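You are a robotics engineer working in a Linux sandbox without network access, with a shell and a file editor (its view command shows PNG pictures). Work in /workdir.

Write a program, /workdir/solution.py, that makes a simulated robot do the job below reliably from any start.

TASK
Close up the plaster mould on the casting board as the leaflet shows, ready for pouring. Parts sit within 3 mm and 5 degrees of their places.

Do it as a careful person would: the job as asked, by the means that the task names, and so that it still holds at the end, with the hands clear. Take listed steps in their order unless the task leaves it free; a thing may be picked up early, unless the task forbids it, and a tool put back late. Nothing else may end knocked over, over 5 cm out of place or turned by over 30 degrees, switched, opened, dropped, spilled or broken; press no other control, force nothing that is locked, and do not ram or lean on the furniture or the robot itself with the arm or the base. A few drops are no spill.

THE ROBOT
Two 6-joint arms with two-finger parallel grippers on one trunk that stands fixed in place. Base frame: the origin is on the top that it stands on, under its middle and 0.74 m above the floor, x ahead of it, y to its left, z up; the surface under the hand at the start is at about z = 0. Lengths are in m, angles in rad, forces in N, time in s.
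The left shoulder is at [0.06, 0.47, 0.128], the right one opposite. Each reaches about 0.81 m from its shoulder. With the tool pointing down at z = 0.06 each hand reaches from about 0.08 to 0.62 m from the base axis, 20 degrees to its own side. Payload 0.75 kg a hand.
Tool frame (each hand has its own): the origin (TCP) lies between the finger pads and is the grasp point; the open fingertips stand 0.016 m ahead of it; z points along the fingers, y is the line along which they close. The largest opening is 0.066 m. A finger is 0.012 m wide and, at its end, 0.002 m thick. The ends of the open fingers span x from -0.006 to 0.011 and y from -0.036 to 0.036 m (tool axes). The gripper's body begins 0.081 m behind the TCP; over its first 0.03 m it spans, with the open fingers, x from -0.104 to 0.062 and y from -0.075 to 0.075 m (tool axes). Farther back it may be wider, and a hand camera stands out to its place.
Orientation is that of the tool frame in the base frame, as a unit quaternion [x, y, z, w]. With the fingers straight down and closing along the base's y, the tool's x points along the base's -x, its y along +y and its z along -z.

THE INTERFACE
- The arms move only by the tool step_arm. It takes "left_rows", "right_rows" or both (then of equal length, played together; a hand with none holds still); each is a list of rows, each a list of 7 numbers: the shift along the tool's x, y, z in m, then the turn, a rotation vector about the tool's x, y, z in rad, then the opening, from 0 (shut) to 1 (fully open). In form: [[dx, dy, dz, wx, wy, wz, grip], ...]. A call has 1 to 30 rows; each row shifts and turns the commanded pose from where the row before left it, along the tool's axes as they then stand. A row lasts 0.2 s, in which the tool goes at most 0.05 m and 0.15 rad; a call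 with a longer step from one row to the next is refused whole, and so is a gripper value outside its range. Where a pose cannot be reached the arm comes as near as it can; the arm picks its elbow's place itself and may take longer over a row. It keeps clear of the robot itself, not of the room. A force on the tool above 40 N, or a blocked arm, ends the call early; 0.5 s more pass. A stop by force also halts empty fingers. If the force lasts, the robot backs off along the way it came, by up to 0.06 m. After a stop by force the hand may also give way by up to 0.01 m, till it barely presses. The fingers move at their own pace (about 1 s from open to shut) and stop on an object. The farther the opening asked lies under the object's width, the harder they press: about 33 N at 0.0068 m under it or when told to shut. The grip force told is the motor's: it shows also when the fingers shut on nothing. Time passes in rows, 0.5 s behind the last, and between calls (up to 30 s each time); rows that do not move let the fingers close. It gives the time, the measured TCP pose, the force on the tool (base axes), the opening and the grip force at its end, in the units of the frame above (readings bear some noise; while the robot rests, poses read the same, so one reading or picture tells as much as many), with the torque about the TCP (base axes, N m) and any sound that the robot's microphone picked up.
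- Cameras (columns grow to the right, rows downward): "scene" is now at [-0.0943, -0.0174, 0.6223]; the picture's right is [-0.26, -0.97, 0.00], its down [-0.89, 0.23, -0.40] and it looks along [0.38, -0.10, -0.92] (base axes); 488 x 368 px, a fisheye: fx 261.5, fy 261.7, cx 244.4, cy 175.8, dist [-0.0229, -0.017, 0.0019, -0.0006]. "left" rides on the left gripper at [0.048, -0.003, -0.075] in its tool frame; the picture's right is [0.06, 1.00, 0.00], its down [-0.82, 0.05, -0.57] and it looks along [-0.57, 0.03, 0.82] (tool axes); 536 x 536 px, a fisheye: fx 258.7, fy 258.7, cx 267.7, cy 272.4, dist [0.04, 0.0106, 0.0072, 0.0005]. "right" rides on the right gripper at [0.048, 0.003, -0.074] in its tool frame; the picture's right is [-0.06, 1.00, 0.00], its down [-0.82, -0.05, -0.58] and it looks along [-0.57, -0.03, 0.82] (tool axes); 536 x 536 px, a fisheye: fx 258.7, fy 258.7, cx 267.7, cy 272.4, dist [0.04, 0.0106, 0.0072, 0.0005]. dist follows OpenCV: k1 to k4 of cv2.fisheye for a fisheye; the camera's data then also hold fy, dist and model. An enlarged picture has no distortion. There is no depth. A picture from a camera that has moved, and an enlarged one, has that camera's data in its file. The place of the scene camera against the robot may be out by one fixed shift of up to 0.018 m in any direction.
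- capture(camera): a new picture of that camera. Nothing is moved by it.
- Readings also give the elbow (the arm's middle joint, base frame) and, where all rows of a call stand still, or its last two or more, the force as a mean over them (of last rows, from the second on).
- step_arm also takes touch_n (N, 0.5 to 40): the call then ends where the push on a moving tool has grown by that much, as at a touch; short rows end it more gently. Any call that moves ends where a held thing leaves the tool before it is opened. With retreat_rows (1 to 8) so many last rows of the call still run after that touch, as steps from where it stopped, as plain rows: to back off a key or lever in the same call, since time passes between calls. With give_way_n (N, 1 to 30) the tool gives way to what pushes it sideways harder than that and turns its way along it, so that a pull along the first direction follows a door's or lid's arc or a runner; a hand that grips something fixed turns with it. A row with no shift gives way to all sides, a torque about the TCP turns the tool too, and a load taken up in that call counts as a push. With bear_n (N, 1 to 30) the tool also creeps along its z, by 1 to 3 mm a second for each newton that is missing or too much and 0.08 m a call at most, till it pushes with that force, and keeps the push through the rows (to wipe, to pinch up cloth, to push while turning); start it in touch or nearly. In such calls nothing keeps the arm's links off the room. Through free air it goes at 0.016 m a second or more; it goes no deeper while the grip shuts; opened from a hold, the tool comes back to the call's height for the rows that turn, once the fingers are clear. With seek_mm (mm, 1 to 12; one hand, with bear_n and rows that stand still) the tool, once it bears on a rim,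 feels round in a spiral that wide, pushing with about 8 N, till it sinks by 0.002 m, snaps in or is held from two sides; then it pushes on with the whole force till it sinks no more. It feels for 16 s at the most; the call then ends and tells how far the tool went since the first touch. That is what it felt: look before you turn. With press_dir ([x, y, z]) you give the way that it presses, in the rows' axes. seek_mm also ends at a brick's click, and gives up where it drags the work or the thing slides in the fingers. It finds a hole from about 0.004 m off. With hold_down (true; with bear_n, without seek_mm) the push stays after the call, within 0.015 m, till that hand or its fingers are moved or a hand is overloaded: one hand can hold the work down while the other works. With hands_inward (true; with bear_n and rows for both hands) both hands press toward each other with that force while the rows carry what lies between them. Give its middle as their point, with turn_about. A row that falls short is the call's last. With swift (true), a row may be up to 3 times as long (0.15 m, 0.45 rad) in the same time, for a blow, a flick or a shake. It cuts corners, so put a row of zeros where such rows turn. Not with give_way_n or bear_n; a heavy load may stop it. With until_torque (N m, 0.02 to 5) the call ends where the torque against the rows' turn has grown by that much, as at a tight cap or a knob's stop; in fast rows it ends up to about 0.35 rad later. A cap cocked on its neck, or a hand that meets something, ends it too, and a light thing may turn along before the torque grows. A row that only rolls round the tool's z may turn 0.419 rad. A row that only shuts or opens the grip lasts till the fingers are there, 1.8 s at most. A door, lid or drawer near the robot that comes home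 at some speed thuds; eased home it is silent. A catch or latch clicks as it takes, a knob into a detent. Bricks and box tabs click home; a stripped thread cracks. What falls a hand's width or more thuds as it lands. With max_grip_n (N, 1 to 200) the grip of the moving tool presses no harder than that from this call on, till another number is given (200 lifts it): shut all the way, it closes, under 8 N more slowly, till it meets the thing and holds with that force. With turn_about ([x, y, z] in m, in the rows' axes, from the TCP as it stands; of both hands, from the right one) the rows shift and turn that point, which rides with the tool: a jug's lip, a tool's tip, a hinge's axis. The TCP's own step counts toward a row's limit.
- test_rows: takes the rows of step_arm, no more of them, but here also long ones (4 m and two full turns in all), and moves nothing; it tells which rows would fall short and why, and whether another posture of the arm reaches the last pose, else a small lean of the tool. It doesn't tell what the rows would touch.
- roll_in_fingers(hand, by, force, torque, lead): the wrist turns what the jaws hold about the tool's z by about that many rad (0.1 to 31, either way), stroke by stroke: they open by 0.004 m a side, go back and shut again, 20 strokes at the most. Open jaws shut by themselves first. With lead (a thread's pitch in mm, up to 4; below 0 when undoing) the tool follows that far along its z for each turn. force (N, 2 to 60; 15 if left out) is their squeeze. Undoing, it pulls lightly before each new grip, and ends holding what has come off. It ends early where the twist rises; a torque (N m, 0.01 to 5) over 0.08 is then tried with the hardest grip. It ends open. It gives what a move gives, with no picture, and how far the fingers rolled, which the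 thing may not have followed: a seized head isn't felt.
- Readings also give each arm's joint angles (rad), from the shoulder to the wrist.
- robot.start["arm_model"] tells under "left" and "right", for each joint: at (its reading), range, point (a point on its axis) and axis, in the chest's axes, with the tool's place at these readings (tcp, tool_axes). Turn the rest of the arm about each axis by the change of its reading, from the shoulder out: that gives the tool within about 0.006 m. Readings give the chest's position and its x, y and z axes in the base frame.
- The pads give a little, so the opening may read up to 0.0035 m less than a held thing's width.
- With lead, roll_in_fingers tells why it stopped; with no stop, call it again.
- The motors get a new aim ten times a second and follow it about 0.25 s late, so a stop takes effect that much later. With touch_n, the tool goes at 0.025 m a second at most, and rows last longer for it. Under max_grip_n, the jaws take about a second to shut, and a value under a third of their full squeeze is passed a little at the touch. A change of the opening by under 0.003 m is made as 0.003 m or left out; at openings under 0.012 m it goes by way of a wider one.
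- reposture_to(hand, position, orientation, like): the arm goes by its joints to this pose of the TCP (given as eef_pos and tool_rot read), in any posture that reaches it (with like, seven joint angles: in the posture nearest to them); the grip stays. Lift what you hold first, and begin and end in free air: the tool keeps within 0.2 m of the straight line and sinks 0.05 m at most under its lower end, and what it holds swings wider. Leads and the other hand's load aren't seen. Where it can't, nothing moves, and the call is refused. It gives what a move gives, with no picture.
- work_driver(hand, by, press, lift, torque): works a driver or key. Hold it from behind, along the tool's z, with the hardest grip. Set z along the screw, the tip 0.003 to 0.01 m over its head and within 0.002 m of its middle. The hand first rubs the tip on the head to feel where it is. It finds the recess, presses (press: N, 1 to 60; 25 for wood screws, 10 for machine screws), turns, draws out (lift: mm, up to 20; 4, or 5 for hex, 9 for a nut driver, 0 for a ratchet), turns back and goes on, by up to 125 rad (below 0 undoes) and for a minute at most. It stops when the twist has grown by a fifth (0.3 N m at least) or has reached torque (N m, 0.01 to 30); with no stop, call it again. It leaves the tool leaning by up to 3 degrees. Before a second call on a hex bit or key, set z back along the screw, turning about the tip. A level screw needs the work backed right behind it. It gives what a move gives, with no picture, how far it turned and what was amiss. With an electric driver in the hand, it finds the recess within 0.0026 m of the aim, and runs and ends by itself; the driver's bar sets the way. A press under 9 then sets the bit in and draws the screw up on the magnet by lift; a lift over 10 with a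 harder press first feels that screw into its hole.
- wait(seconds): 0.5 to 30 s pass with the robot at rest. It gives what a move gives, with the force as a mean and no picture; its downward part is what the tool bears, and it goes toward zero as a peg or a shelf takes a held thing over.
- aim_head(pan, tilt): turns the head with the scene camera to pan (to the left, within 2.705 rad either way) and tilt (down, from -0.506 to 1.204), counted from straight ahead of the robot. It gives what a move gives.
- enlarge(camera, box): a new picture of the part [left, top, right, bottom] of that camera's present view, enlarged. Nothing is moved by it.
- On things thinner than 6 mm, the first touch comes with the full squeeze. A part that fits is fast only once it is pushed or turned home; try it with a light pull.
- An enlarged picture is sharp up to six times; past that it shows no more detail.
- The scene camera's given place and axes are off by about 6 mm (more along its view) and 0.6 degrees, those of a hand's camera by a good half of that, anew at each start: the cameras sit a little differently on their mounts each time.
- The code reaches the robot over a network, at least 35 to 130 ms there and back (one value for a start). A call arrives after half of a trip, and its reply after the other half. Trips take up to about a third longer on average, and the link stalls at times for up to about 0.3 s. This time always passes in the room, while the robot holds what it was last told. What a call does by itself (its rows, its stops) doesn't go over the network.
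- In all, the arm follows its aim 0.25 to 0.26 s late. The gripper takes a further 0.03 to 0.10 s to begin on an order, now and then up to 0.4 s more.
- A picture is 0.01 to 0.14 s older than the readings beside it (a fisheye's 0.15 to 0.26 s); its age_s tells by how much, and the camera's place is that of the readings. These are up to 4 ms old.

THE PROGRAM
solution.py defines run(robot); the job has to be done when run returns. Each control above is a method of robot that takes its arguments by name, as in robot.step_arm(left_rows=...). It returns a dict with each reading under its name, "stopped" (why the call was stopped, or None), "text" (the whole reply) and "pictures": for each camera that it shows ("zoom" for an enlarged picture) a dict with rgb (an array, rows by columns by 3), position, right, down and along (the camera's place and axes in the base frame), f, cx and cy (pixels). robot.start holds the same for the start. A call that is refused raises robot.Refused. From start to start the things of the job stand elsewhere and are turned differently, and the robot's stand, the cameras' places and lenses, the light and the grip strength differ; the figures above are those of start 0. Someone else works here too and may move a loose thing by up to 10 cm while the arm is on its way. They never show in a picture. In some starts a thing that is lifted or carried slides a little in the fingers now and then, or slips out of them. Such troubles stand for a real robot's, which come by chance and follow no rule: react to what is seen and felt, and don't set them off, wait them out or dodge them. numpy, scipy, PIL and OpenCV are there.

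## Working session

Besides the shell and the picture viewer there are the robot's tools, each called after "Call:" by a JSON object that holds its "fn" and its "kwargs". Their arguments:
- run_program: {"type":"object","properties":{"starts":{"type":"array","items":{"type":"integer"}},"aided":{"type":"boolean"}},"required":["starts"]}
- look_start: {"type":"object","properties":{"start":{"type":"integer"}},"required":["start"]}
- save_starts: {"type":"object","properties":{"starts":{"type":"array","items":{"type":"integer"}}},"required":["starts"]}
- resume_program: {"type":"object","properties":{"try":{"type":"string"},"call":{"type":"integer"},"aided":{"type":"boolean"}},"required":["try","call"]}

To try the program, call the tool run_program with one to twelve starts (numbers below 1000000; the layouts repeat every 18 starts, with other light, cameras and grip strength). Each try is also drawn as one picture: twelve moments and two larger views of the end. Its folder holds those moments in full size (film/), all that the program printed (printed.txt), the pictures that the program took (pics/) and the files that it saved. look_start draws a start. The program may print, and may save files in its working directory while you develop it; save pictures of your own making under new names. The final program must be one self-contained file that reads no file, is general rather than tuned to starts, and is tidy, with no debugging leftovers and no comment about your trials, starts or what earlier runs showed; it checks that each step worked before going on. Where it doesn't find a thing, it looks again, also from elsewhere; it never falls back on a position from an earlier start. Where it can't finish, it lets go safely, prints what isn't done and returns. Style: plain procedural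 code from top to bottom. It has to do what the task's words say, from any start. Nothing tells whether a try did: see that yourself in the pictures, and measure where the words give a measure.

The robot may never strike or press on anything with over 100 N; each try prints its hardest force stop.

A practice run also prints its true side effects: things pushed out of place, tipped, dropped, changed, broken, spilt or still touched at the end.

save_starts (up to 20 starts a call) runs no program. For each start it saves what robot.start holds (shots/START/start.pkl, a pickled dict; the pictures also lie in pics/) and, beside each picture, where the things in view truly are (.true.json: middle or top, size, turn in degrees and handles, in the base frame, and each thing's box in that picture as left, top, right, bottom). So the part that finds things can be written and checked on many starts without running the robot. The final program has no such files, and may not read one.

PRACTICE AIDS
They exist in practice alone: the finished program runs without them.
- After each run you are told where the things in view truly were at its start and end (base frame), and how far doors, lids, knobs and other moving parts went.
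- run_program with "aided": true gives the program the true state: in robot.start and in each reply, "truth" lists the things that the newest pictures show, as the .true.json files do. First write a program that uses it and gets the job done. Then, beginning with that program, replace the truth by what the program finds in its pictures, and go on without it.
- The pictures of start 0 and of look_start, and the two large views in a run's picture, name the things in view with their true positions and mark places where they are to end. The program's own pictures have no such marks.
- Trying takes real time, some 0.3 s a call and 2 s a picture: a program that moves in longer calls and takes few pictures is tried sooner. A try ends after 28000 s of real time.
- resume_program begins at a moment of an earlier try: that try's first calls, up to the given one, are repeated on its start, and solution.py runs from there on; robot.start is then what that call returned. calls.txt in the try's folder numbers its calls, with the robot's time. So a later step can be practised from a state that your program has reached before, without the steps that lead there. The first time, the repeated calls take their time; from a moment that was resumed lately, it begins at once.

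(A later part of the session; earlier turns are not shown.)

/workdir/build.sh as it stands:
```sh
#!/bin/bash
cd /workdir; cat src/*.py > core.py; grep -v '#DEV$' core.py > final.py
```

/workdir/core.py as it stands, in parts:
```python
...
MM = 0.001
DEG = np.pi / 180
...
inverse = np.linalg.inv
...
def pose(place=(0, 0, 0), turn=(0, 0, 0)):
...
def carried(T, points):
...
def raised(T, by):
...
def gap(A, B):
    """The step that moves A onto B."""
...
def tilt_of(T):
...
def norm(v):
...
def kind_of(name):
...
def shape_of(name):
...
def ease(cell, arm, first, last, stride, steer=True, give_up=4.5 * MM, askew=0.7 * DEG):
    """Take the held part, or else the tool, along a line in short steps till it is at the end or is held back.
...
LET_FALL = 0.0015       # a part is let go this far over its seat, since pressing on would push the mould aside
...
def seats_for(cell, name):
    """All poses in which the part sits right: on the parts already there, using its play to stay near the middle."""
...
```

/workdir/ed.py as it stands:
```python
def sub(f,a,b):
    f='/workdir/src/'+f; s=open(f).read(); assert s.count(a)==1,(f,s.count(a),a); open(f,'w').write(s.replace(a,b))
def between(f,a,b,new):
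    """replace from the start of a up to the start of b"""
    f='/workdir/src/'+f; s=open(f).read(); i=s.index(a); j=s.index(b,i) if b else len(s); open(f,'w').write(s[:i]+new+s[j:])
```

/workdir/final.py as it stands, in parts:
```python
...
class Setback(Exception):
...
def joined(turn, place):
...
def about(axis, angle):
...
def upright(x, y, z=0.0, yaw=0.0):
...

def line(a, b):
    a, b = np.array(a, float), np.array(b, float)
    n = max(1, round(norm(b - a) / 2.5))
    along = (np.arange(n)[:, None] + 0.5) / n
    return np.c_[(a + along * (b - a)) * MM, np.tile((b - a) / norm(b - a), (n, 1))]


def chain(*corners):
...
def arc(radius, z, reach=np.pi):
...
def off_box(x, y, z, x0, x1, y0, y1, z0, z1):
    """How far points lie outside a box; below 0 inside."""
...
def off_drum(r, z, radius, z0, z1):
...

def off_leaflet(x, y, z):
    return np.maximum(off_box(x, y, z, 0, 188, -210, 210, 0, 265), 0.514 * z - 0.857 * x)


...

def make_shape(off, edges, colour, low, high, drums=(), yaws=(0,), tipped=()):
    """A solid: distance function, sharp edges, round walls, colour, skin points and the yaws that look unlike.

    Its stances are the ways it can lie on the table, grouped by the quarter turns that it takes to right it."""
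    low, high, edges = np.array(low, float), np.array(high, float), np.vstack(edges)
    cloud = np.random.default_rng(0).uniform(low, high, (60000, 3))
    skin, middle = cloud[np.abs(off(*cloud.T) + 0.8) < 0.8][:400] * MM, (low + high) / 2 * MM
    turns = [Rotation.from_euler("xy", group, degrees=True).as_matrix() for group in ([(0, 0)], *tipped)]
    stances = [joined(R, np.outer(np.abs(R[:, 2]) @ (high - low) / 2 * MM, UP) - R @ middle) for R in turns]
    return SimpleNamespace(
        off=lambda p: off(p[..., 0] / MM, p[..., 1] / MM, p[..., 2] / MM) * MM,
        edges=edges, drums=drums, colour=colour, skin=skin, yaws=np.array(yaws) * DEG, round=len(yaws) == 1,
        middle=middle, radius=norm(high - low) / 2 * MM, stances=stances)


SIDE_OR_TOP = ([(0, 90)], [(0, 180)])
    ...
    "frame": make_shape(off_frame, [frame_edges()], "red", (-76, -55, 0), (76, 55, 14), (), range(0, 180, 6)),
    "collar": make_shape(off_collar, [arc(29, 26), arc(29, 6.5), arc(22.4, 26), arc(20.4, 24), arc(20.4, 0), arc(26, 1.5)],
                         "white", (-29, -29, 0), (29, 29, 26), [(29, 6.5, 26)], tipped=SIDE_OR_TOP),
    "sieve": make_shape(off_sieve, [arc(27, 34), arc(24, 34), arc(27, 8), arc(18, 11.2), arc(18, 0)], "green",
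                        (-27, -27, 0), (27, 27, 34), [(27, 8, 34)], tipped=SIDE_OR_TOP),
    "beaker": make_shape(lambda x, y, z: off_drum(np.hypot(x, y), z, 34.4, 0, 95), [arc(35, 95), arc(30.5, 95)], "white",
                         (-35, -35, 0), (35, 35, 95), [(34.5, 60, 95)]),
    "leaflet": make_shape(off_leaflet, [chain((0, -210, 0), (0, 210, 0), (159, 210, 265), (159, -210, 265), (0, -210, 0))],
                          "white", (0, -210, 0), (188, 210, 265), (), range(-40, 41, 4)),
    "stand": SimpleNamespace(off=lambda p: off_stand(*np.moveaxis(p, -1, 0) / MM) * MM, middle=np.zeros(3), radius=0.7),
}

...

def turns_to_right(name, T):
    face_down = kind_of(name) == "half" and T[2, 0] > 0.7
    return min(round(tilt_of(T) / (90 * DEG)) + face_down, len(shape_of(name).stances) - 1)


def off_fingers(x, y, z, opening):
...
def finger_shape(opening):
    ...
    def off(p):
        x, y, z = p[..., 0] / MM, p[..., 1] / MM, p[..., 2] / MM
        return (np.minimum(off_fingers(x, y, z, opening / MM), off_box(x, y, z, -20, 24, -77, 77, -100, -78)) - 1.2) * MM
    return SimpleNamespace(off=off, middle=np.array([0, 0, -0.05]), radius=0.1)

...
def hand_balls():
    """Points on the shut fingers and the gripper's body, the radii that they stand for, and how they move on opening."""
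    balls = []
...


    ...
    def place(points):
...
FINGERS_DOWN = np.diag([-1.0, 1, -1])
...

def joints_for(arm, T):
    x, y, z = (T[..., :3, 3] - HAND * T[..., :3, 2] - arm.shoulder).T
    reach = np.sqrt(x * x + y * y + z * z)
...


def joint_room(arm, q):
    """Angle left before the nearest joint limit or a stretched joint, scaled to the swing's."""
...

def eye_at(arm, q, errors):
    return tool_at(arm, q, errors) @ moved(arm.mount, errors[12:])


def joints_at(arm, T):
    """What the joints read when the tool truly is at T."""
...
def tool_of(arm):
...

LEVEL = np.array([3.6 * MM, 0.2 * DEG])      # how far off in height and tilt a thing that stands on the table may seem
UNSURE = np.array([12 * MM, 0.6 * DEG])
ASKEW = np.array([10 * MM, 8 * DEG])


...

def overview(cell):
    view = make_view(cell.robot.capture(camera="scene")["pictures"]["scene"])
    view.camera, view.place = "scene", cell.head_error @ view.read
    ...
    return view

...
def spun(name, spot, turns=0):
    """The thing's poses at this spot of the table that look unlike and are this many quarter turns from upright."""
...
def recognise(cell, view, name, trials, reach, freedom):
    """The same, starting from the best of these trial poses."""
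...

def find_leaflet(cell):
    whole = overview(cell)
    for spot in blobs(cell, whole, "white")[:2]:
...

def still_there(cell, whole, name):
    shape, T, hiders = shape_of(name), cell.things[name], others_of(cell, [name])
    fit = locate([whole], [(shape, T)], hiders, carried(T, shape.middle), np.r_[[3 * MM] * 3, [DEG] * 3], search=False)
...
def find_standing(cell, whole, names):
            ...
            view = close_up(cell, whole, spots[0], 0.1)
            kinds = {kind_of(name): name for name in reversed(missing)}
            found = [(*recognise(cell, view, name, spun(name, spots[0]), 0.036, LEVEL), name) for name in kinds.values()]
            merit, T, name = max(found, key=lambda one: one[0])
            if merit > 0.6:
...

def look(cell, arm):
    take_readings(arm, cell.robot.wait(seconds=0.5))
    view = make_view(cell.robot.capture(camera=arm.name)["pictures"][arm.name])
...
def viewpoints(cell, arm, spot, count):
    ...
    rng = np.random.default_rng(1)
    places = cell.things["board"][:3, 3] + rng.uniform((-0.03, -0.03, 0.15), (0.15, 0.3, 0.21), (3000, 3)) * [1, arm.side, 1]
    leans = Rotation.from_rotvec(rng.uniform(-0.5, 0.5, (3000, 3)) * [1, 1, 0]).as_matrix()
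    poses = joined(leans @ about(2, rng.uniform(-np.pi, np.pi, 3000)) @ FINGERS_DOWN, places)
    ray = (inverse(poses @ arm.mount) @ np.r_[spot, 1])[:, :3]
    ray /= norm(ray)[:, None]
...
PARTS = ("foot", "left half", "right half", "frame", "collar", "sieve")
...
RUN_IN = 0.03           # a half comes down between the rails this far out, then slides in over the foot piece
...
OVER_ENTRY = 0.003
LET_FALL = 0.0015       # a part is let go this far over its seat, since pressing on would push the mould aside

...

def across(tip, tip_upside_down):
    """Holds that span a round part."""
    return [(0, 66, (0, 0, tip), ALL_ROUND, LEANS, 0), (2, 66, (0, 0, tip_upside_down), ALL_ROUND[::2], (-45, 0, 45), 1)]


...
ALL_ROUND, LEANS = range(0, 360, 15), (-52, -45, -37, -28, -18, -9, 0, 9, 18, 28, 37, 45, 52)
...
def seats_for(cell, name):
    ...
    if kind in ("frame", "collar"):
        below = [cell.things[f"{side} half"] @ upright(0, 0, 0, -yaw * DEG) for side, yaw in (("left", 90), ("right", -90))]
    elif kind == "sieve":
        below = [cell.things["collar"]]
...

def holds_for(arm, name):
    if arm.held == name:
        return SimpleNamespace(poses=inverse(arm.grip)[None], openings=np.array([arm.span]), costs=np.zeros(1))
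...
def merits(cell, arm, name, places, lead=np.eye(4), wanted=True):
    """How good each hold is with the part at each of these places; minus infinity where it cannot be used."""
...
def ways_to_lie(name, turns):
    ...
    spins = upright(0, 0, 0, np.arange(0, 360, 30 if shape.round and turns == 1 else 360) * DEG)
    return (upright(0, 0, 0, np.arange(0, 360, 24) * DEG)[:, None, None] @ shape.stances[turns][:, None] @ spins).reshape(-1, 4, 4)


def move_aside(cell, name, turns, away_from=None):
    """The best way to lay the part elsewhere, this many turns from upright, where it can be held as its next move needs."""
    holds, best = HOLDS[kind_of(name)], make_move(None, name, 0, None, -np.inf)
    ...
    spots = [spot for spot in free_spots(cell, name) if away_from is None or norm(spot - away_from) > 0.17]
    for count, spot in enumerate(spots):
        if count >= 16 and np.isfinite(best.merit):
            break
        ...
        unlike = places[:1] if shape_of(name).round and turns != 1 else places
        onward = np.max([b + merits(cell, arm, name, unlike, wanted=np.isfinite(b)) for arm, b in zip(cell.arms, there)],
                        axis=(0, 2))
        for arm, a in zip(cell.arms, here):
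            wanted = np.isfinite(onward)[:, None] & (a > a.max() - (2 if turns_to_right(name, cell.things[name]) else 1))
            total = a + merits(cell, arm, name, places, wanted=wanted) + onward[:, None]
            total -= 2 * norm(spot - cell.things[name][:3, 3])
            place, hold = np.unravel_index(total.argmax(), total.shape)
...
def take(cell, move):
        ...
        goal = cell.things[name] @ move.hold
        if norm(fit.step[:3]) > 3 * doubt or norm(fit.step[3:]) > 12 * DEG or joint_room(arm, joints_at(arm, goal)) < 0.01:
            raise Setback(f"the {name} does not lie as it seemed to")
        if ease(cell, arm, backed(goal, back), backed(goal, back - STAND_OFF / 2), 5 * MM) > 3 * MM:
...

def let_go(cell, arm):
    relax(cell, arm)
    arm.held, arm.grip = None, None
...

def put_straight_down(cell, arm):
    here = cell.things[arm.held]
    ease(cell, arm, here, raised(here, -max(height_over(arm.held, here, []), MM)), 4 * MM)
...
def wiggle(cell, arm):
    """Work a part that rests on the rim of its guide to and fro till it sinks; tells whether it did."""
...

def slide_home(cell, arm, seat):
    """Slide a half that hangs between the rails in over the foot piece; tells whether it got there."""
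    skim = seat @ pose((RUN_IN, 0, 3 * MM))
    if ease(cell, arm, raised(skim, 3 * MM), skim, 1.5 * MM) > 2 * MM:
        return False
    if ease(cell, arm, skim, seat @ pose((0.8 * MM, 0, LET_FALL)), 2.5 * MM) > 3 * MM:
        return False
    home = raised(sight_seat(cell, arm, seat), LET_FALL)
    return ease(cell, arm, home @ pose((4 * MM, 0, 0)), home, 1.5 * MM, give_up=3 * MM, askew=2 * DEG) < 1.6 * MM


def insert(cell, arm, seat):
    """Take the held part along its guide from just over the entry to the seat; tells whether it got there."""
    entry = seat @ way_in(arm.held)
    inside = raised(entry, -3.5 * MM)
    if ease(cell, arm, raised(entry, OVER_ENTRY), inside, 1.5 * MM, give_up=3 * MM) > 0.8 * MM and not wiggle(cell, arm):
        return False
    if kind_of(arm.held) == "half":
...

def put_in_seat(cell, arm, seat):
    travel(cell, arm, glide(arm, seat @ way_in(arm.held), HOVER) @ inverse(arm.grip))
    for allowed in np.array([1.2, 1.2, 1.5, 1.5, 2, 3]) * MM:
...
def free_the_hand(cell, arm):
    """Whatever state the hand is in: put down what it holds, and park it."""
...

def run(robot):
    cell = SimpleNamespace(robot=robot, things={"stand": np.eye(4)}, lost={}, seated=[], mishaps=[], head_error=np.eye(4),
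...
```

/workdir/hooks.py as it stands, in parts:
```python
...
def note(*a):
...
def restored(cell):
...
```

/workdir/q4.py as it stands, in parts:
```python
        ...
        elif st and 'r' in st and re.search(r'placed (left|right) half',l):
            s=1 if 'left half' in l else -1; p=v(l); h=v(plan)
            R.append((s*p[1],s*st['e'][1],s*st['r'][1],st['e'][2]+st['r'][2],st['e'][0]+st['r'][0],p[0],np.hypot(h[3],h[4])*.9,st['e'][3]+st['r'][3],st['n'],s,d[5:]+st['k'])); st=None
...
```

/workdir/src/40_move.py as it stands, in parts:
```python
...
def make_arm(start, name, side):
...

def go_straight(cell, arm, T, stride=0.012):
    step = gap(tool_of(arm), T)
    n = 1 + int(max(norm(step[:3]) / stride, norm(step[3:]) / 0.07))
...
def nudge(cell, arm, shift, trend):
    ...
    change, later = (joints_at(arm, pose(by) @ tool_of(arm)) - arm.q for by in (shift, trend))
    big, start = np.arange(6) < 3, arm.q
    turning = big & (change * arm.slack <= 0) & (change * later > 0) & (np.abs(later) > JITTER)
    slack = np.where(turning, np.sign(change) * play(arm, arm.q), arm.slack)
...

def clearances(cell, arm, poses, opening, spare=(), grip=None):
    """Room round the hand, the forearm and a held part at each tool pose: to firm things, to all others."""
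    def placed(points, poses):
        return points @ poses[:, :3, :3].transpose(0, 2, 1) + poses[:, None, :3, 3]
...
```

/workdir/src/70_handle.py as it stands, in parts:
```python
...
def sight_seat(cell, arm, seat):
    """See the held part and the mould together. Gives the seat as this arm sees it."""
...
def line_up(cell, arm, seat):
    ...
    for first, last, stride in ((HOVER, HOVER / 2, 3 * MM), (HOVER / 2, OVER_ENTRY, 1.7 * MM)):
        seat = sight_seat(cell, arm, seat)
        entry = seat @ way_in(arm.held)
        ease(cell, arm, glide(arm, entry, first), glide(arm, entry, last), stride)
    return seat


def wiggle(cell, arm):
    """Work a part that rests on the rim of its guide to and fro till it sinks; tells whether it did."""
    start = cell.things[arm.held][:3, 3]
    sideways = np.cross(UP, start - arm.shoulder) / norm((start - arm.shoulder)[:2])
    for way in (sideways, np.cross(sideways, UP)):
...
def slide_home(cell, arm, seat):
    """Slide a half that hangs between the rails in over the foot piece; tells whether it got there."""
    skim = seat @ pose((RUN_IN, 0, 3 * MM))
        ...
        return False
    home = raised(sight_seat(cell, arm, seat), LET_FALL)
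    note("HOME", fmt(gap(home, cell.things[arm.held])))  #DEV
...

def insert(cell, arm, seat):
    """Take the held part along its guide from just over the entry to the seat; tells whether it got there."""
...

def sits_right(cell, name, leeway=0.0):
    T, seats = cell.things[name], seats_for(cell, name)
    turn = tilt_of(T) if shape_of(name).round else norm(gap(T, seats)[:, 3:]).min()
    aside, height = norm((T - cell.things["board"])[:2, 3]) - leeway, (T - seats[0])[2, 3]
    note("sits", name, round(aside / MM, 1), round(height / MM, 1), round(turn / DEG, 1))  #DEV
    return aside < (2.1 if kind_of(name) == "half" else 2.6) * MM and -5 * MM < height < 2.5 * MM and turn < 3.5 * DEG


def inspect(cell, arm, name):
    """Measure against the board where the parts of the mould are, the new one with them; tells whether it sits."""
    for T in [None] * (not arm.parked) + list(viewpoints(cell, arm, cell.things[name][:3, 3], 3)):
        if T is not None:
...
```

```bash
cd /workdir && python3 - <<'EOF'
from ed import *
between('70_handle.py','    home = raised(sight_seat','def insert','''    seat = sight_seat(cell, arm, seat)
    home = raised(seat, LET_FALL)
    note("HOME", fmt(gap(home, cell.things[arm.held])))  #DEV
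    if ease(cell, arm, home @ pose((4 * MM, 0, 0)), home, 1.5 * MM, give_up=3 * MM, askew=2 * DEG) > 1.6 * MM:
        return False
    ease(cell, arm, home, seat, 1.2 * MM, give_up=1.5 * MM, askew=2 * DEG)      # let go in the air, it would swing out
    return True


''')
between('70_handle.py','def sits_right','def inspect','''def sits_right(cell, name, leeway=0.0):
    T, seats = cell.things[name], seats_for(cell, name)
    turn = tilt_of(T) if shape_of(name).round else norm(gap(T, seats)[:, 3:]).min()
    (x, y, _), height = carried(inverse(cell.things["board"]), T[:3, 3]), (T - seats[0])[2, 3]
    note("sits", name, round(x / MM, 1), round(y / MM, 1), round(height / MM, 1), round(turn / DEG, 1))  #DEV
    if kind_of(name) == "half" and abs(y) > 2.1 * MM + leeway:
        return False
    return np.hypot(x, y) < 2.6 * MM + leeway and -5 * MM < height < 2.5 * MM and turn < 3.5 * DEG


''')
sub('70_handle.py','''    """Slide a half that hangs between the rails in over the foot piece; tells whether it got there."""''','''    """Slide a half that hangs between the rails in over the foot piece and set it down; tells whether it got there."""''')
EOF
./build.sh
```

```text
(no output)
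```

Call:
{"fn": "run_program", "kwargs": {"starts": [208,209,210,211,212,213,214,215], "aided": true}}

```text
start 208: the program ran to its end; ended at 726 s after 593 calls; force stops 0; side effects: none; picture: runs/039_start208/film.png
truly, at the start (base frame, m): plaster foot piece middle [0.274, 0.454, 0.011], turned -73.0 degrees; mould half middle [0.209, -0.274, 0.039], turned -131.0 degrees; mould half middle [0.113, 0.207, 0.039], turned -117.0 degrees; red keeper frame middle [0.041, -0.247, 0.007], turned -109.0 degrees; pouring collar middle [0.269, 0.328, 0.013], turned -128.0 degrees; green cup sieve middle [0.178, 0.299, 0.017], turned 161.0 degrees; slip-cast beaker middle [0.52, 0.49, 0.048], turned -90.0 degrees; plaster mould leaflet middle [0.419, -0.044, 0.133], turned -87.0 degrees
truly, at the end (base frame, m): mould half middle [0.139, -0.021, 0.051], turned -90.0 degrees; mould half middle [0.139, 0.022, 0.051], turned 90.0 degrees; red keeper frame middle [0.139, 0.001, 0.059], turned 90.0 degrees; pouring collar middle [0.14, -0.001, 0.097], turned 36.0 degrees; green cup sieve middle [0.139, -0.001, 0.119], turned 142.0 degrees; slip-cast beaker middle [0.52, 0.49, 0.048], turned -90.0 degrees
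The mould is closed up.

start 209: the program ran to its end; ended at 670 s after 559 calls; force stops 0; side effects: none; picture: runs/039_start209/film.png
truly, at the start (base frame, m): plaster foot piece middle [0.149, 0.246, 0.011], turned -82.0 degrees; mould half middle [0.228, -0.234, 0.039], turned -107.0 degrees; mould half middle [0.306, 0.285, 0.039], turned 73.0 degrees; red keeper frame middle [0.034, -0.228, 0.007], turned -126.0 degrees; pouring collar middle [0.057, 0.182, 0.013], turned -25.0 degrees; green cup sieve middle [0.087, 0.338, 0.017], turned -167.0 degrees; plaster mould leaflet middle [0.415, -0.076, 0.133], turned -90.0 degrees; slip-cast beaker middle [0.52, 0.49, 0.048], turned -90.0 degrees
truly, at the end (base frame, m): mould half middle [0.139, -0.02, 0.051], turned -91.0 degrees; mould half middle [0.14, 0.022, 0.051], turned 89.0 degrees; red keeper frame middle [0.139, 0.001, 0.059], turned 89.0 degrees; pouring collar middle [0.14, 0.0, 0.097], turned -24.0 degrees; green cup sieve middle [0.139, 0.0, 0.119], turned -108.0 degrees; slip-cast beaker middle [0.52, 0.49, 0.048], turned -90.0 degrees; plaster mould leaflet middle [0.415, -0.076, 0.133], turned -90.0 degrees
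The mould is closed up.

start 210: the program ran to its end; ended at 674 s after 610 calls; force stops 0; side effects: none; picture: runs/039_start210/film.png
truly, at the start (base frame, m): plaster foot piece middle [0.126, 0.163, 0.011], turned -97.0 degrees; mould half middle [0.163, -0.313, 0.039], turned 18.0 degrees; mould half middle [0.003, 0.121, 0.039], turned 138.0 degrees; red keeper frame middle [0.022, -0.269, 0.007], turned -49.0 degrees; pouring collar middle [0.06, 0.276, 0.013], turned 81.0 degrees; green cup sieve middle [0.147, 0.327, 0.017], turned 102.0 degrees; plaster mould leaflet middle [0.414, -0.159, 0.133], turned -96.0 degrees; slip-cast beaker middle [0.52, 0.44, 0.048], turned -90.0 degrees
truly, at the end (base frame, m): mould half middle [0.141, -0.071, 0.051], turned -89.0 degrees; mould half middle [0.14, -0.029, 0.051], turned 91.0 degrees; red keeper frame middle [0.141, -0.05, 0.059], turned -89.0 degrees; pouring collar middle [0.14, -0.05, 0.097], turned 97.0 degrees; green cup sieve middle [0.14, -0.049, 0.119], turned 142.0 degrees; slip-cast beaker middle [0.52, 0.44, 0.048], turned -90.0 degrees; plaster mould leaflet middle [0.414, -0.159, 0.133], turned -96.0 degrees
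The mould is closed up.

start 211: the program ran to its end; ended at 676 s after 565 calls; force stops 0; side effects: none; picture: runs/039_start211/film.png
truly, at the start (base frame, m): plaster foot piece middle [0.247, 0.051, 0.011], turned 78.0 degrees; mould half middle [0.243, -0.158, 0.039], turned 32.0 degrees; mould half middle [0.248, 0.229, 0.039], turned 151.0 degrees; red keeper frame middle [0.07, -0.251, 0.007], turned 82.0 degrees; pouring collar middle [0.018, 0.151, 0.013], turned 69.0 degrees; green cup sieve middle [0.314, 0.382, 0.017], turned 97.0 degrees; slip-cast beaker middle [0.52, 0.49, 0.048], turned -90.0 degrees
truly, at the end (base frame, m): mould half middle [0.141, -0.021, 0.051], turned -90.0 degrees; mould half middle [0.14, 0.021, 0.051], turned 90.0 degrees; red keeper frame middle [0.141, 0.0, 0.059], turned -90.0 degrees; pouring collar middle [0.14, -0.001, 0.097], turned 75.0 degrees; green cup sieve middle [0.139, -0.001, 0.119], turned 168.0 degrees; slip-cast beaker middle [0.52, 0.49, 0.048], turned -90.0 degrees
Setback: the right arm was stopped: stopped in row 1 (right hand): the held thing left the tool; the commanded pose is now the measured one.
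The frame is not in the fingers.
The mould is closed up.

start 212: the program ran to its end; ended at 727 s after 616 calls; force stops 0; side effects: none; picture: runs/039_start212/film.png
truly, at the start (base frame, m): plaster foot piece middle [0.086, 0.169, 0.011], turned -46.0 degrees; mould half middle [0.213, -0.264, 0.039], turned -11.0 degrees; mould half middle [0.189, 0.172, 0.039], turned -110.0 degrees; red keeper frame middle [0.073, -0.237, 0.007], turned 73.0 degrees; pouring collar middle [0.197, 0.44, 0.013], turned 109.0 degrees; green cup sieve middle [0.127, 0.29, 0.017], turned -9.0 degrees; slip-cast beaker middle [0.52, 0.49, 0.048], turned -90.0 degrees; plaster mould leaflet middle [0.432, 0.08, 0.133], turned -104.0 degrees
truly, at the end (base frame, m): mould half middle [0.14, -0.021, 0.051], turned -90.0 degrees; mould half middle [0.139, 0.021, 0.051], turned 90.0 degrees; red keeper frame middle [0.139, 0.0, 0.059], turned 90.0 degrees; pouring collar middle [0.139, 0.0, 0.097], turned 124.0 degrees; green cup sieve middle [0.14, 0.0, 0.119], turned 16.0 degrees; slip-cast beaker middle [0.52, 0.49, 0.048], turned -90.0 degrees; plaster mould leaflet middle [0.432, 0.08, 0.133], turned -104.0 degrees
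Setback: the right arm was stopped: stopped in row 12 (right hand): the held thing left the tool; the commanded pose is now the measured one.
The right half is not in the fingers.
Setback: the right half is not where it was.
The mould is closed up.

start 213: the program ran to its end; ended at 656 s after 528 calls; force stops 0; side effects: none; picture: runs/039_start213/film.png
truly, at the start (base frame, m): plaster foot piece middle [0.099, 0.335, 0.011], turned 27.0 degrees; mould half middle [0.211, -0.187, 0.039], turned -28.0 degrees; mould half middle [0.234, 0.142, 0.039], turned -126.0 degrees; red keeper frame middle [0.064, -0.229, 0.007], turned 83.0 degrees; pouring collar middle [0.04, 0.135, 0.013], turned 70.0 degrees; green cup sieve middle [0.321, 0.339, 0.017], turned -118.0 degrees; plaster mould leaflet middle [0.42, -0.06, 0.133], turned -90.0 degrees; slip-cast beaker middle [0.52, 0.49, 0.048], turned -90.0 degrees
truly, at the end (base frame, m): mould half middle [0.14, -0.022, 0.051], turned -90.0 degrees; mould half middle [0.14, 0.02, 0.051], turned 90.0 degrees; red keeper frame middle [0.139, -0.001, 0.059], turned -90.0 degrees; pouring collar middle [0.14, -0.001, 0.097], turned 70.0 degrees; green cup sieve middle [0.141, -0.001, 0.119], turned -118.0 degrees; slip-cast beaker middle [0.52, 0.49, 0.048], turned -90.0 degrees
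The mould is closed up.

start 214: the program ran to its end; ended at 672 s after 544 calls; force stops 0; side effects: none; picture: runs/039_start214/film.png
truly, at the start (base frame, m): plaster foot piece middle [0.005, 0.136, 0.011], turned -103.0 degrees; mould half middle [0.156, -0.289, 0.039], turned -83.0 degrees; mould half middle [0.155, 0.24, 0.039], turned 22.0 degrees; red keeper frame middle [0.015, -0.193, 0.007], turned 99.0 degrees; pouring collar middle [0.064, 0.254, 0.013], turned -4.0 degrees; green cup sieve middle [0.312, 0.334, 0.017], turned 85.0 degrees; plaster mould leaflet middle [0.435, 0.02, 0.133], turned -102.0 degrees; slip-cast beaker middle [0.52, 0.49, 0.048], turned -90.0 degrees
truly, at the end (base frame, m): mould half middle [0.14, -0.02, 0.051], turned -89.0 degrees; mould half middle [0.139, 0.023, 0.051], turned 91.0 degrees; red keeper frame middle [0.139, 0.002, 0.059], turned 91.0 degrees; pouring collar middle [0.14, 0.001, 0.097], turned -5.0 degrees; green cup sieve middle [0.14, 0.001, 0.119], turned 84.0 degrees; slip-cast beaker middle [0.52, 0.49, 0.048], turned -90.0 degrees
The mould is closed up.

start 215: the program ran to its end; ended at 639 s after 536 calls; force stops 0; side effects: none; picture: runs/039_start215/film.png
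truly, at the start (base frame, m): plaster foot piece middle [0.004, 0.128, 0.011], turned -83.0 degrees; mould half middle [0.275, -0.266, 0.039], turned 122.0 degrees; mould half middle [0.128, 0.179, 0.039], turned -84.0 degrees; red keeper frame middle [0.049, -0.205, 0.007], turned 161.0 degrees; pouring collar middle [0.238, 0.158, 0.013], turned -29.0 degrees; green cup sieve middle [0.1, 0.312, 0.017], turned -61.0 degrees; plaster mould leaflet middle [0.401, 0.065, 0.133], turned -90.0 degrees; slip-cast beaker middle [0.52, 0.49, 0.048], turned -90.0 degrees
truly, at the end (base frame, m): mould half middle [0.14, -0.021, 0.051], turned -90.0 degrees; mould half middle [0.14, 0.021, 0.051], turned 90.0 degrees; red keeper frame middle [0.141, 0.0, 0.059], turned 90.0 degrees; pouring collar middle [0.14, 0.0, 0.097], turned 46.0 degrees; green cup sieve middle [0.14, 0.0, 0.119], turned -10.0 degrees; slip-cast beaker middle [0.52, 0.49, 0.048], turned -90.0 degrees; plaster mould leaflet middle [0.401, 0.065, 0.133], turned -90.0 degrees
The mould is closed up.
```

```bash
cd /workdir && python3 q4.py 039 | sed -n '1,6p;15,22p'; for d in runs/038_* runs/039_*; do echo -n "${d#runs/} "; grep -E "\] sits" $d/log.txt | sed -E 's/.*sits //; s/left half/L/; s/right half/R/' | awk '{a[$1]=$0} END{printf "%s | %s | %s | %s | %s | %s", a["foot"],a["L"],a["R"],a["frame"],a["collar"],a["sieve"]}'; echo " B$(grep -c BLOCKED $d/log.txt) O$(grep -c '\] OFF' $d/log.txt)"; done | tail -8; sed -n '/HOME/,/sits left/p' runs/039_start214/log.txt | head -24 | cut -c1-130 | sed -E 's/ +/ /g'
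```

```text
out_final out_before relax z x xfinal lean rx n side
  0.9   0.4  -0.1   0.7  -0.3  -1.0  20.0  -0.1   2.0   1.0 039_start215[267
  0.7   0.4   0.1   0.2  -0.1  -0.6  20.0   0.4   2.0  -1.0 039_start212[379
  0.7   0.2   0.0   0.6  -0.3  -0.1  16.0  -0.0   4.0  -1.0 039_start213[289
  0.2  -0.4   0.4   0.1   0.6  -0.1  20.0  -0.2   4.0   1.0 039_start208[263
  0.0  -0.7   0.5   0.7  -0.4  -0.6  20.0  -0.0   4.0   1.0 039_start210[267
 -1.1  -1.1   0.1  -0.4  -0.4  -1.0  20.0   0.2   6.0   1.0 039_start211[216
 -1.4  -0.8  -0.1   0.3  -0.4  -0.6  20.0   0.0   2.0   1.0 039_start213[216
 -1.4  -1.4   0.0  -0.3   0.1   0.4  20.0   0.4   4.0  -1.0 039_start214[306
16 mean [-0.27 -0.35  0.03  0.23 -0.17 -0.44 19.24  0.08  3.56  0.  ] sd [0.66 0.53 0.18 0.43 0.38 0.34 2.5  0.28 1.06 1.  ]
const before relax z lean side |x| [ 1.04  1.22  1.66  0.04 -0.03  0.13 -0.93] 0.2257322213548002
1 [-1.3 -0.7 -0.3  0.   0.4  0.7]
-1 [-1.  -0.4 -0.4  0.1  0.7  0.7]
039_start208 foot 0.3 -0.4 0.0 0.5 | L -0.4 0.4 0.9 0.2 | R -0.3 0.4 -0.6 0.7 | frame -0.9 1.4 -0.7 1.1 | collar -0.2 1.0 0.5 0.3 | sieve -0.5 -1.0 -1.3 0.4 B0 O1
039_start209 foot -0.0 0.6 -0.2 0.0 | L 0.3 0.4 0.7 0.7 | R -0.4 0.4 -0.5 0.2 | frame -0.8 1.8 0.1 1.1 | collar -0.6 0.2 -0.3 0.4 | sieve -0.9 0.3 -1.2 0.3 B0 O1
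039_start210 foot -0.1 -0.5 -0.1 0.5 | L -0.3 0.3 0.3 0.5 | R -0.4 0.4 -0.4 1.4 | frame 0.7 -0.0 -0.1 1.2 | collar 0.4 0.7 -0.4 0.2 | sieve 0.1 1.1 -0.8 0.2 B0 O1
039_start211 foot -0.2 -0.7 -0.6 0.3 | L -0.3 -0.3 0.2 0.1 | R -0.7 0.1 -0.1 1.1 | frame 0.8 0.9 -0.2 0.7 | collar 0.5 -0.1 -0.7 0.2 | sieve -0.7 -0.3 -1.9 0.2 B0 O0
039_start212 foot -0.6 -0.5 0.0 0.7 | L -0.7 -0.4 0.7 0.5 | R -0.6 -0.7 -0.6 0.6 | frame -0.9 -0.3 0.5 0.6 | collar -0.4 0.9 -0.6 0.3 | sieve -0.1 -0.2 -1.2 0.4 B0 O0
039_start213 foot -0.1 0.6 -0.1 0.8 | L -0.0 -0.9 0.7 0.2 | R -0.1 -0.7 -0.4 0.9 | frame -0.8 -0.6 0.8 0.2 | collar -0.5 -1.2 -0.5 0.3 | sieve 0.8 -0.9 -1.0 0.2 B0 O0
039_start214 foot -0.4 -0.1 0.1 0.2 | L 0.1 1.1 0.4 0.2 | R 0.4 1.4 -0.3 0.6 | frame -0.8 2.0 0.8 0.4 | collar -0.3 1.0 -0.6 0.4 | sieve -0.5 1.1 -1.1 0.3 B0 O1
039_start215 foot -0.7 -0.1 0.2 0.5 | L -0.6 2.3 -0.7 1.7 | R -0.6 0.4 -1.1 0.4 | frame 1.1 0.6 -1.0 1.4 | collar -0.0 0.4 -0.3 0.8 | sieve 0.3 0.3 -0.9 0.2 B0 O0
[233 305s 178] HOME [ 0.1 0.5 0.9 -0.4 -0. -1.1]
[234 307s 178] ease 1 0 [ 0.2 0.2 0.6 -0.4 -0. -1.1] 0.5 [-2.4, 8.6, -2.8]
[235 308s 179] ease 1 1 [ 0.2 -1.1 1.1 -0.5 -0.2 -0.9] 0.0 [0.4, 1.1, -0.7]
[236 309s 179] ease 1 1 [-0.1 -0.7 0.4 -0.5 -0.2 -0.9] 0.2 [5.1, -8.9, -2.5]
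[237 309s 179] ease 1 0 [ 0.1 -0.5 0.3 -0.5 -0.3 -0.9] 0.9 [3.9, -8.6, -2.9]
[238 310s 180] relaxed [-0.1 -0. 0. 0. 0. 0. ]
[243 317s 182] sight 49 ['board'] 0.92 421 [ 0.1 -0.3 -0.3 0.1 0. 0. ] col 0.7
[243 317s 182] sight 50 ['foot'] 0.88 98 [-0.1 -0.1 -0.3 0. 0. 0. ] col 0.96
[243 317s 182] inspect foot [-0.5 -0.3 11.7 0.2 -0. 0.7]
[243 317s 183] sight 51 ['left half'] 0.97 265 [-0.6 0.1 -0.5 0.4 -0. 0.2] col 0.91
[243 317s 183] placed left half [-0.2 -0.1 11.7 -0.2 -0.2 89.3]
[243 317s 183] truth left half [0.1396 0. 0.012 ] 89 tilt 0 err [ 4.9 -15.7 -0.3 0. -0.2 0.3]
[243 317s 183] sits left half -0.2 -0.1 -0.3 0.8
[306 384s 219] HOME [-0.3 -1.1 0.2 0.5 0.2 0.5]
[307 386s 220] ease 1 0 [-0.6 -0.6 0.2 0.2 0.3 0.4] 0.6 [-2.5, -7.8, -2.9]
[308 387s 221] ease 1 0 [-0.3 -0.2 -0.2 0.2 0.3 0.4] 1.0 [-2.2, -7.7, -2.8]
[309 388s 222] ease 1 0 [0.1 0.7 0.7 0.2 0.3 0.3] 0.6 [-2.3, -8.3, -2.1]
[310 389s 222] ease 1 1 [ 0.2 1.4 -0.2 0.3 0.2 0.3] 0.3 [2.2, 2.4, 1.7]
[311 390s 223] relaxed [-0.1 -0. -0.1 0.1 0. -0.1]
[316 396s 226] sight 67 ['board'] 0.86 269 [ 0.4 0.3 -0.2 -0. 0. 0.1] col 0.64
[316 396s 226] sight 68 ['foot'] 0.79 61 [ 0.6 1.1 -0.1 -0.1 0. 0. ] col 0.83
[316 396s 226] inspect foot [-0.5 -0.3 11.7 0.2 -0. 0.7]
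[316 396s 226] sight 69 ['left half'] 0.96 156 [ 0.2 1.2 0.4 -0.2 0.1 0.9] col 0.68
[316 396s 226] inspect left half [ 0.1 1.1 12.4 0.2 -0. 89.9]
```

```bash
cd /workdir && python3 - <<'EOF'
from ed import *
between('70_handle.py','def slide_home','def insert','''def slide_home(cell, arm, seat):
    """Slide a half that hangs between the rails in over the foot piece and set it down; tells whether it got there."""
    skim = seat @ pose((RUN_IN, 0, 3 * MM))
    if ease(cell, arm, raised(skim, 3 * MM), skim, 1.5 * MM) > 2 * MM:
        return False
    if ease(cell, arm, skim, seat @ pose((0.8 * MM, 0, LET_FALL)), 2.5 * MM) > 3 * MM:
        return False
    seat = sight_seat(cell, arm, seat) @ pose((0.3 * MM, 0, 0))
    home = raised(seat, LET_FALL)
    note("HOME", fmt(gap(home, cell.things[arm.held])))  #DEV
    if ease(cell, arm, home @ pose((4 * MM, 0, 0)), home, 1.5 * MM, give_up=3 * MM, askew=2 * DEG) > 1.6 * MM:
        return False
    ease(cell, arm, home, seat, 1.2 * MM, give_up=1.5 * MM, askew=2 * DEG)
    return True


''')
sub('60_plan.py','''# a part is let go this far over its seat, since pressing on would push the mould aside''','''# parts stop this far over their seats, since pressing on would push the mould aside''')
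sub('40_move.py','''    big, start = np.arange(6) < 3, arm.q
''','''    big = np.arange(6) < 3
    start = arm.q  #DEV
''')
between('90_run.py','def run(robot)',None,'''def free_the_hands(cell):
    if "board" in cell.things:
        for arm in cell.arms:
            free_the_hand(cell, arm)


def attempt(cell, *steps):
    """Do these steps till one goes wrong; tells whether all went well. A hold that went wrong is shunned later."""
    try:
        for step in steps:
            step(cell)
    except (Setback, cell.robot.Refused) as trouble:
        print(f"Setback: {trouble}.")
        note("SETBACK", trouble)  #DEV
        cell.mishaps.append(tool_of(min(cell.arms, key=lambda arm: arm.parked)))
        return False
    return True


def run(robot):
    robot = spy(robot)  #DEV
    arms = [make_arm(robot.start, "left", 1), make_arm(robot.start, "right", -1)]
    cell = SimpleNamespace(robot=robot, arms=arms, head_error=np.eye(4), things={"stand": np.eye(4)}, lost={},
                           seated=[], mishaps=[])
    cell = restored(cell)  #DEV
    for _ in range(MOST_ROUNDS):
        if len(cell.seated) == len(PARTS) or len(cell.mishaps) >= MOST_SETBACKS:
            break
        attempt(cell, free_the_hands, survey, advance)
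    for _ in range(4):
        if attempt(cell, free_the_hands):
            break
    missing = [name for name in PARTS if name not in cell.seated or not sits_right(cell, name, MM)]
    print(f"Not done: {', '.join(missing)} not in place." if missing else "The mould is closed up.")
''')
sub('90_run.py','''the job

def clear''','''the job

MOST_ROUNDS, MOST_SETBACKS = 50, 16


def clear''')
EOF
./build.sh; cat > lint.py <<'EOF'
import ast,re,sys
src=open('final.py').read(); t=ast.parse(src)
names=[n.id for n in ast.walk(t) if isinstance(n,ast.Name) and isinstance(n.ctx,ast.Load)]
attrs=[n.attr for n in ast.walk(t) if isinstance(n,ast.Attribute) and isinstance(n.ctx,ast.Load)]
import builtins
top=set()
for n in t.body:
    if isinstance(n,(ast.FunctionDef,ast.ClassDef)): top.add(n.name)
    elif isinstance(n,(ast.Import,ast.ImportFrom)): top|={a.asname or a.name for a in n.names}
    else: top|={x.id for x in ast.walk(n) if isinstance(x,ast.Name) and isinstance(x.ctx,ast.Store)}
print('unused top',[n for n in top if n not in names])
for f in ast.walk(t):
    if isinstance(f,ast.FunctionDef):
        st={x.id for x in ast.walk(f) if isinstance(x,ast.Name) and isinstance(x.ctx,ast.Store)}|{a.arg for x in ast.walk(f) if isinstance(x,ast.arguments) for a in x.args+([x.vararg] if x.vararg else [])}
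        ld={x.id for x in ast.walk(f) if isinstance(x,ast.Name) and isinstance(x.ctx,ast.Load)}
        if st-ld-{'_'}: print('unused in',f.name,st-ld-{'_'})
        if st&top: print('shadows in',f.name,st&top)
        if f in t.body:
            inner={x.name for x in ast.walk(f) if isinstance(x,ast.FunctionDef)}|{x.name for x in ast.walk(f) if isinstance(x,ast.ExceptHandler)}
            u=ld-st-top-inner-set(dir(builtins))
            if u: print('undefined in',f.name,u)
kw={k.arg for c in ast.walk(t) if isinstance(c,ast.Call) and getattr(c.func,'id','')=='SimpleNamespace' for k in c.keywords}
print('unused fields',[k for k in kw if k and k not in attrs])
for i,l in enumerate(src.split('\n'),1):
    if len(l)>120: print(i,len(l),l.strip()[:60])
for m in re.finditer(r'(\n+)# ----',src):
    if len(m[1])!=3: print('blank',src[:m.end()].count('\n')+1,len(m[1]))
print(src.count('\n'),'lines')
EOF
python3 lint.py
```

```text
unused top ['run']
shadows in upright {'x', 'y'}
shadows in block {'y', 'x'}
shadows in off_box {'y', 'x'}
shadows in off_board {'y', 'x'}
shadows in off_half {'x', 'y'}
shadows in off_frame {'x', 'y'}
shadows in off_foot {'y', 'x'}
shadows in off_collar {'y', 'x'}
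shadows in off_sieve {'y', 'x'}
shadows in off_leaflet {'x', 'y'}
shadows in off_stand {'y', 'x'}
shadows in off_keep_out {'x', 'y'}
shadows in board_edges {'y', 'x'}
shadows in half_edges {'y'}
shadows in off_fingers {'y', 'x'}
shadows in finger_shape {'x', 'y'}
shadows in fingertip_shape {'y'}
shadows in hand_balls {'y', 'x'}
shadows in ramp {'x'}
shadows in outline {'y', 'x'}
shadows in find_edges {'across'}
shadows in fit_edges {'across'}
shadows in likeness {'across'}
shadows in joints_for {'y', 'x'}
shadows in search_with_hands {'x'}
shadows in make_holds {'x', 'y'}
shadows in sits_right {'y', 'x'}
shadows in off {'x', 'y'}
unused fields []
237 123 "collar": make_shape(off_collar, [arc(29, 26), arc(29, 6.5),
241 121 "beaker": make_shape(lambda x, y, z: off_drum(np.hypot(x, y)
243 123 "leaflet": make_shape(off_leaflet, [chain((0, -210, 0), (0, 
274 121 return (np.minimum(off_fingers(x, y, z, opening / MM), off_b
290 121 """Points on the shut fingers and the gripper's body, the ra
978 121 found = [(*recognise(cell, view, name, spun(name, spots[0]),
1065 125 places = cell.things["board"][:3, 3] + rng.uniform((-0.03, -
1150 121 return [(0, 66, (0, 0, tip), ALL_ROUND, LEANS, 0), (2, 66, (
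1178 124 below = [cell.things[f"{side} half"] @ upright(0, 0, 0, -yaw
1250 131 return (upright(0, 0, 0, np.arange(0, 360, 24) * DEG)[:, Non
1254 124 """The best way to lay the part elsewhere, this many turns f
1271 121 onward = np.max([b + merits(cell, arm, name, unlike, wanted=
1274 121 wanted = np.isfinite(onward)[:, None] & (a > a.max() - (2 if
1345 123 if norm(fit.step[:3]) > 3 * doubt or norm(fit.step[3:]) > 12
1481 121 if ease(cell, arm, raised(entry, OVER_ENTRY), inside, 1.5 * 
blank 89 2
blank 305 2
blank 547 4
1636 lines
```

```bash
cd /workdir && python3 - <<'EOF'
from ed import *
import glob,re
between('10_shapes.py','    "collar": make_shape','    "stand"','''    "collar": make_shape(off_collar, [arc(29, 26), arc(29, 6.5), arc(22.4, 26), arc(20.4, 24), arc(20.4, 0),
                                      arc(26, 1.5)],
                         "white", (-29, -29, 0), (29, 29, 26), [(29, 6.5, 26)], tipped=SIDE_OR_TOP),
    "sieve": make_shape(off_sieve, [arc(27, 34), arc(24, 34), arc(27, 8), arc(18, 11.2), arc(18, 0)], "green",
                        (-27, -27, 0), (27, 27, 34), [(27, 8, 34)], tipped=SIDE_OR_TOP),
    "beaker": make_shape(off_beaker, [arc(35, 95), arc(30.5, 95)], "white", (-35, -35, 0), (35, 35, 95),
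                         [(34.5, 60, 95)]),
    "leaflet": make_shape(off_leaflet, [leaflet_edges()], "white", (0, -210, 0), (188, 210, 265), (),
                          range(-40, 41, 4)),
''')
sub('10_shapes.py','def off_leaflet','''def off_beaker(x, y, z):
    return off_drum(np.hypot(x, y), z, 34.4, 0, 95)


def off_leaflet''')
sub('10_shapes.py','def make_shape','''def leaflet_edges():
    return chain((0, -210, 0), (0, 210, 0), (159, 210, 265), (159, -210, 265), (0, -210, 0))


def make_shape''')
sub('10_shapes.py','''def line(a, b):
''','''def line(a, b):
    """Points along an edge, each followed by the edge's direction."""
''')
sub('10_shapes.py','''def turns_to_right(name, T):
''','''def turns_to_right(name, T):
    """How many quarter turns it takes to stand the part the right way up."""
''')
sub('15_hand.py','''        return (np.minimum(off_fingers(x, y, z, opening / MM), off_box(x, y, z, -20, 24, -77, 77, -100, -78)) - 1.2) * MM
''','''        slide = off_box(x, y, z, -20, 24, -77, 77, -100, -78)
        return (np.minimum(off_fingers(x, y, z, opening / MM), slide) - 1.2) * MM
''')
sub('15_hand.py','''"""Points on the shut fingers and the gripper's body, the radii that they stand for, and how they move on opening."""''','''"""Balls that cover the shut fingers and the gripper's body: middles, radii and how they move on opening."""''')
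sub('50_look.py','''            kinds = {kind_of(name): name for name in reversed(missing)}
            found = [(*recognise(cell, view, name, spun(name, spots[0]), 0.036, LEVEL), name) for name in kinds.values()]
''','''            unlike = {kind_of(name): name for name in reversed(missing)}.values()
            found = [(*recognise(cell, view, name, spun(name, spots[0]), 0.036, LEVEL), name) for name in unlike]
''')
sub('50_look.py','''    places = cell.things["board"][:3, 3] + rng.uniform((-0.03, -0.03, 0.15), (0.15, 0.3, 0.21), (3000, 3)) * [1, arm.side, 1]
''','''    offsets = rng.uniform((-0.03, -0.03, 0.15), (0.15, 0.3, 0.21), (3000, 3)) * [1, arm.side, 1]
''')
sub('50_look.py','''@ FINGERS_DOWN, places)
''','''@ FINGERS_DOWN, cell.things["board"][:3, 3] + offsets)
''')
sub('50_look.py','''    poses = joined(leans @ about(2, rng.uniform(-np.pi, np.pi, 3000)) @ FINGERS_DOWN, cell.things["board"][:3, 3] + offsets)
''','''    turns = leans @ about(2, rng.uniform(-np.pi, np.pi, 3000)) @ FINGERS_DOWN
    poses = joined(turns, cell.things["board"][:3, 3] + offsets)
''')
sub('50_look.py','''LEVEL = np.array([3.6 * MM, 0.2 * DEG])      # how far off in height and tilt a thing that stands on the table may seem
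UNSURE = np.array([12 * MM, 0.6 * DEG])
ASKEW = np.array([10 * MM, 8 * DEG])
''','''# How far off in height and tilt a thing may seem:
LEVEL = np.array([3.6 * MM, 0.2 * DEG])     # one that stands on the table
UNSURE = np.array([12 * MM, 0.6 * DEG])     # the same, before the camera has been set right
ASKEW = np.array([10 * MM, 8 * DEG])        # one that may lean on something
''')
sub('60_plan.py','''def across(tip, tip_upside_down):
    """Holds that span a round part."""
    return [(0, 66, (0, 0, tip), ALL_ROUND, LEANS, 0), (2, 66, (0, 0, tip_upside_down), ALL_ROUND[::2], (-45, 0, 45), 1)]
''','''def spanning(tip, tip_upside_down):
    """Holds that span a round part."""
    return [(0, 66, (0, 0, tip), ALL_ROUND, LEANS, 0),
            (2, 66, (0, 0, tip_upside_down), ALL_ROUND[::2], (-45, 0, 45), 1)]
''')
for a in ('3.5, 6','10, 3.5','13, 6'): sub('60_plan.py',f'*across({a})',f'*spanning({a})')
sub('60_plan.py','''        below = [cell.things[f"{side} half"] @ upright(0, 0, 0, -yaw * DEG) for side, yaw in (("left", 90), ("right", -90))]
''','''        below = [cell.things["left half"] @ upright(0, 0, 0, -90 * DEG),
                 cell.things["right half"] @ upright(0, 0, 0, 90 * DEG)]
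''')
sub('60_plan.py','''    return (upright(0, 0, 0, np.arange(0, 360, 24) * DEG)[:, None, None] @ shape.stances[turns][:, None] @ spins).reshape(-1, 4, 4)
''','''    headings = upright(0, 0, 0, np.arange(0, 360, 24) * DEG)
    return (headings[:, None, None] @ shape.stances[turns][:, None] @ spins).reshape(-1, 4, 4)
''')
sub('60_plan.py','''"""The best way to lay the part elsewhere, this many turns from upright, where it can be held as its next move needs."""''','''"""The best way to lay the part, this many turns from upright, where it can be held as its next move needs."""''')
sub('60_plan.py','''        onward = np.max([b + merits(cell, arm, name, unlike, wanted=np.isfinite(b)) for arm, b in zip(cell.arms, there)],
                        axis=(0, 2))
        for arm, a in zip(cell.arms, here):
            wanted = np.isfinite(onward)[:, None] & (a > a.max() - (2 if turns_to_right(name, cell.things[name]) else 1))
            total = a + merits(cell, arm, name, places, wanted=wanted) + onward[:, None]
''','''        onward = np.max([later + merits(cell, arm, name, unlike, wanted=np.isfinite(later))
                         for arm, later in zip(cell.arms, there)], axis=(0, 2))
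        for arm, now in zip(cell.arms, here):
            wanted = np.isfinite(onward)[:, None] & (now > now.max() - choice)
            total = now + merits(cell, arm, name, places, wanted=wanted) + onward[:, None]
''')
sub('60_plan.py','''    for count, spot in enumerate(spots):
''','''    choice = 2 if turns_to_right(name, cell.things[name]) else 1       # holds this much worse than the best still count
    for count, spot in enumerate(spots):
''')
sub('70_handle.py','''        if norm(fit.step[:3]) > 3 * doubt or norm(fit.step[3:]) > 12 * DEG or joint_room(arm, joints_at(arm, goal)) < 0.01:
''','''        changed = norm(fit.step[:3]) > 3 * doubt or norm(fit.step[3:]) > 12 * DEG
        if changed or joint_room(arm, joints_at(arm, goal)) < 0.01:
''')
sub('70_handle.py','''    if ease(cell, arm, raised(entry, OVER_ENTRY), inside, 1.5 * MM, give_up=3 * MM) > 0.8 * MM and not wiggle(cell, arm):
''','''    short = ease(cell, arm, raised(entry, OVER_ENTRY), inside, 1.5 * MM, give_up=3 * MM)
    if short > 0.8 * MM and not wiggle(cell, arm):
''')
# docstrings for the steps that had none
for f,d,t in [
 ('40_move.py','def go_straight(cell, arm, T, stride=0.012):\n','Take the tool to T along a straight line.'),
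 ('50_look.py','def overview(cell):\n',"The head camera's whole view."),
 ('50_look.py','def find_leaflet(cell):\n','Find the leaflet, which the arms have to keep clear of.'),
 ('50_look.py','def still_there(cell, whole, name):\n','Whether the view shows the thing where it was last seen.'),
 ('50_look.py','def look(cell, arm):\n',"Let the arm come to rest and take a picture with the hand's camera."),
 ('60_plan.py','def holds_for(arm, name):\n','The holds to choose from: only the present one if the arm has the part already.'),
 ('70_handle.py','def let_go(cell, arm):\n','Open the fingers, a little at first, and draw them back.'),
 ('70_handle.py','def put_straight_down(cell, arm):\n','Lower the held part onto whatever is under it.'),
 ('70_handle.py','def put_in_seat(cell, arm, seat):\n','Carry the held part to its seat and put it in; where it catches, lift it and line it up again.'),
 ('70_handle.py','def sits_right(cell, name, leeway=0.0):\n','Whether the part, as last measured, is safely within 3 mm and 5 degrees of its place.'),
 ('30_kin.py','def joints_for(arm, T):\n','The joint angles at which the robot reckons the tool to be at T.'),
 ('30_kin.py','def eye_at(arm, q, errors):\n',"Where the hand's camera truly is when the joints read q."),
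]: sub(f,d,d+f'    """{t}"""\n')
for f in sorted(glob.glob('src/*.py')):
    s=open(f).read().strip('\n')+'\n'
    open(f,'w').write(s if f.endswith('00_head.py') else '\n\n'+s)
EOF
./build.sh; python3 lint.py | grep -v "shadows in .*{'[xy]'"; sed -n 1,12p final.py; grep -n '#' final.py | grep -v -- '# ----' | cut -c1-170
```

```text
unused top ['run']
unused fields []
1669 lines
"""Close up the plaster mould: foot piece, left half, right half, keeper frame, collar, sieve.

The head camera finds the things on the table. Each arm then measures its own errors against the
board with its hand camera, which also guides every grasp, guides every placing and checks the result.
"""
from types import SimpleNamespace

import cv2
import numpy as np
from scipy.optimize import least_squares
from scipy.spatial.transform import Rotation

564:INWARD_SWING = 1.343            # farther in, the shoulder meets its own stand
566:SHUT = 0.0012                   # fingers nearer together than this hold nothing
602:# An arm's errors are 18 numbers: the place of its foot, its joints' zeros and the place of its camera.
628:JITTER = np.array([1.4, 2, 2.5, 4, 4, 5]) * 1e-3    # joint errors too small to be worth turning back for
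840:# How far off in height and tilt a thing may seem:
841:LEVEL = np.array([3.6 * MM, 0.2 * DEG])     # one that stands on the table
842:UNSURE = np.array([12 * MM, 0.6 * DEG])     # the same, before the camera has been set right
843:ASKEW = np.array([10 * MM, 8 * DEG])        # one that may lean on something
949:    turns = turns[turns[:, 2, 2] > 0.3] if name == "frame" else turns       # the frame's two faces are alike
1144:SEAT_HEIGHTS = {"foot": 0, "half": 0, "frame": 40, "collar": 72, "sieve": 90}     # mm over the board's top
1145:SEAT_DEPTHS = {"foot": 9.4, "half": 9.4, "frame": 38, "collar": 6, "sieve": 8}      # mm that it sinks into its guide
1146:RUN_IN = 0.03           # a half comes down between the rails this far out, then slides in over the foot piece
1150:LET_FALL = 0.0015       # parts stop this far over their seats, since pressing on would push the mould aside
1292:    choice = 2 if turns_to_right(name, cell.things[name]) else 1       # holds this much worse than the best still count
1580:            del cell.seated[-1:]        # what it fell on has to be inspected again
```

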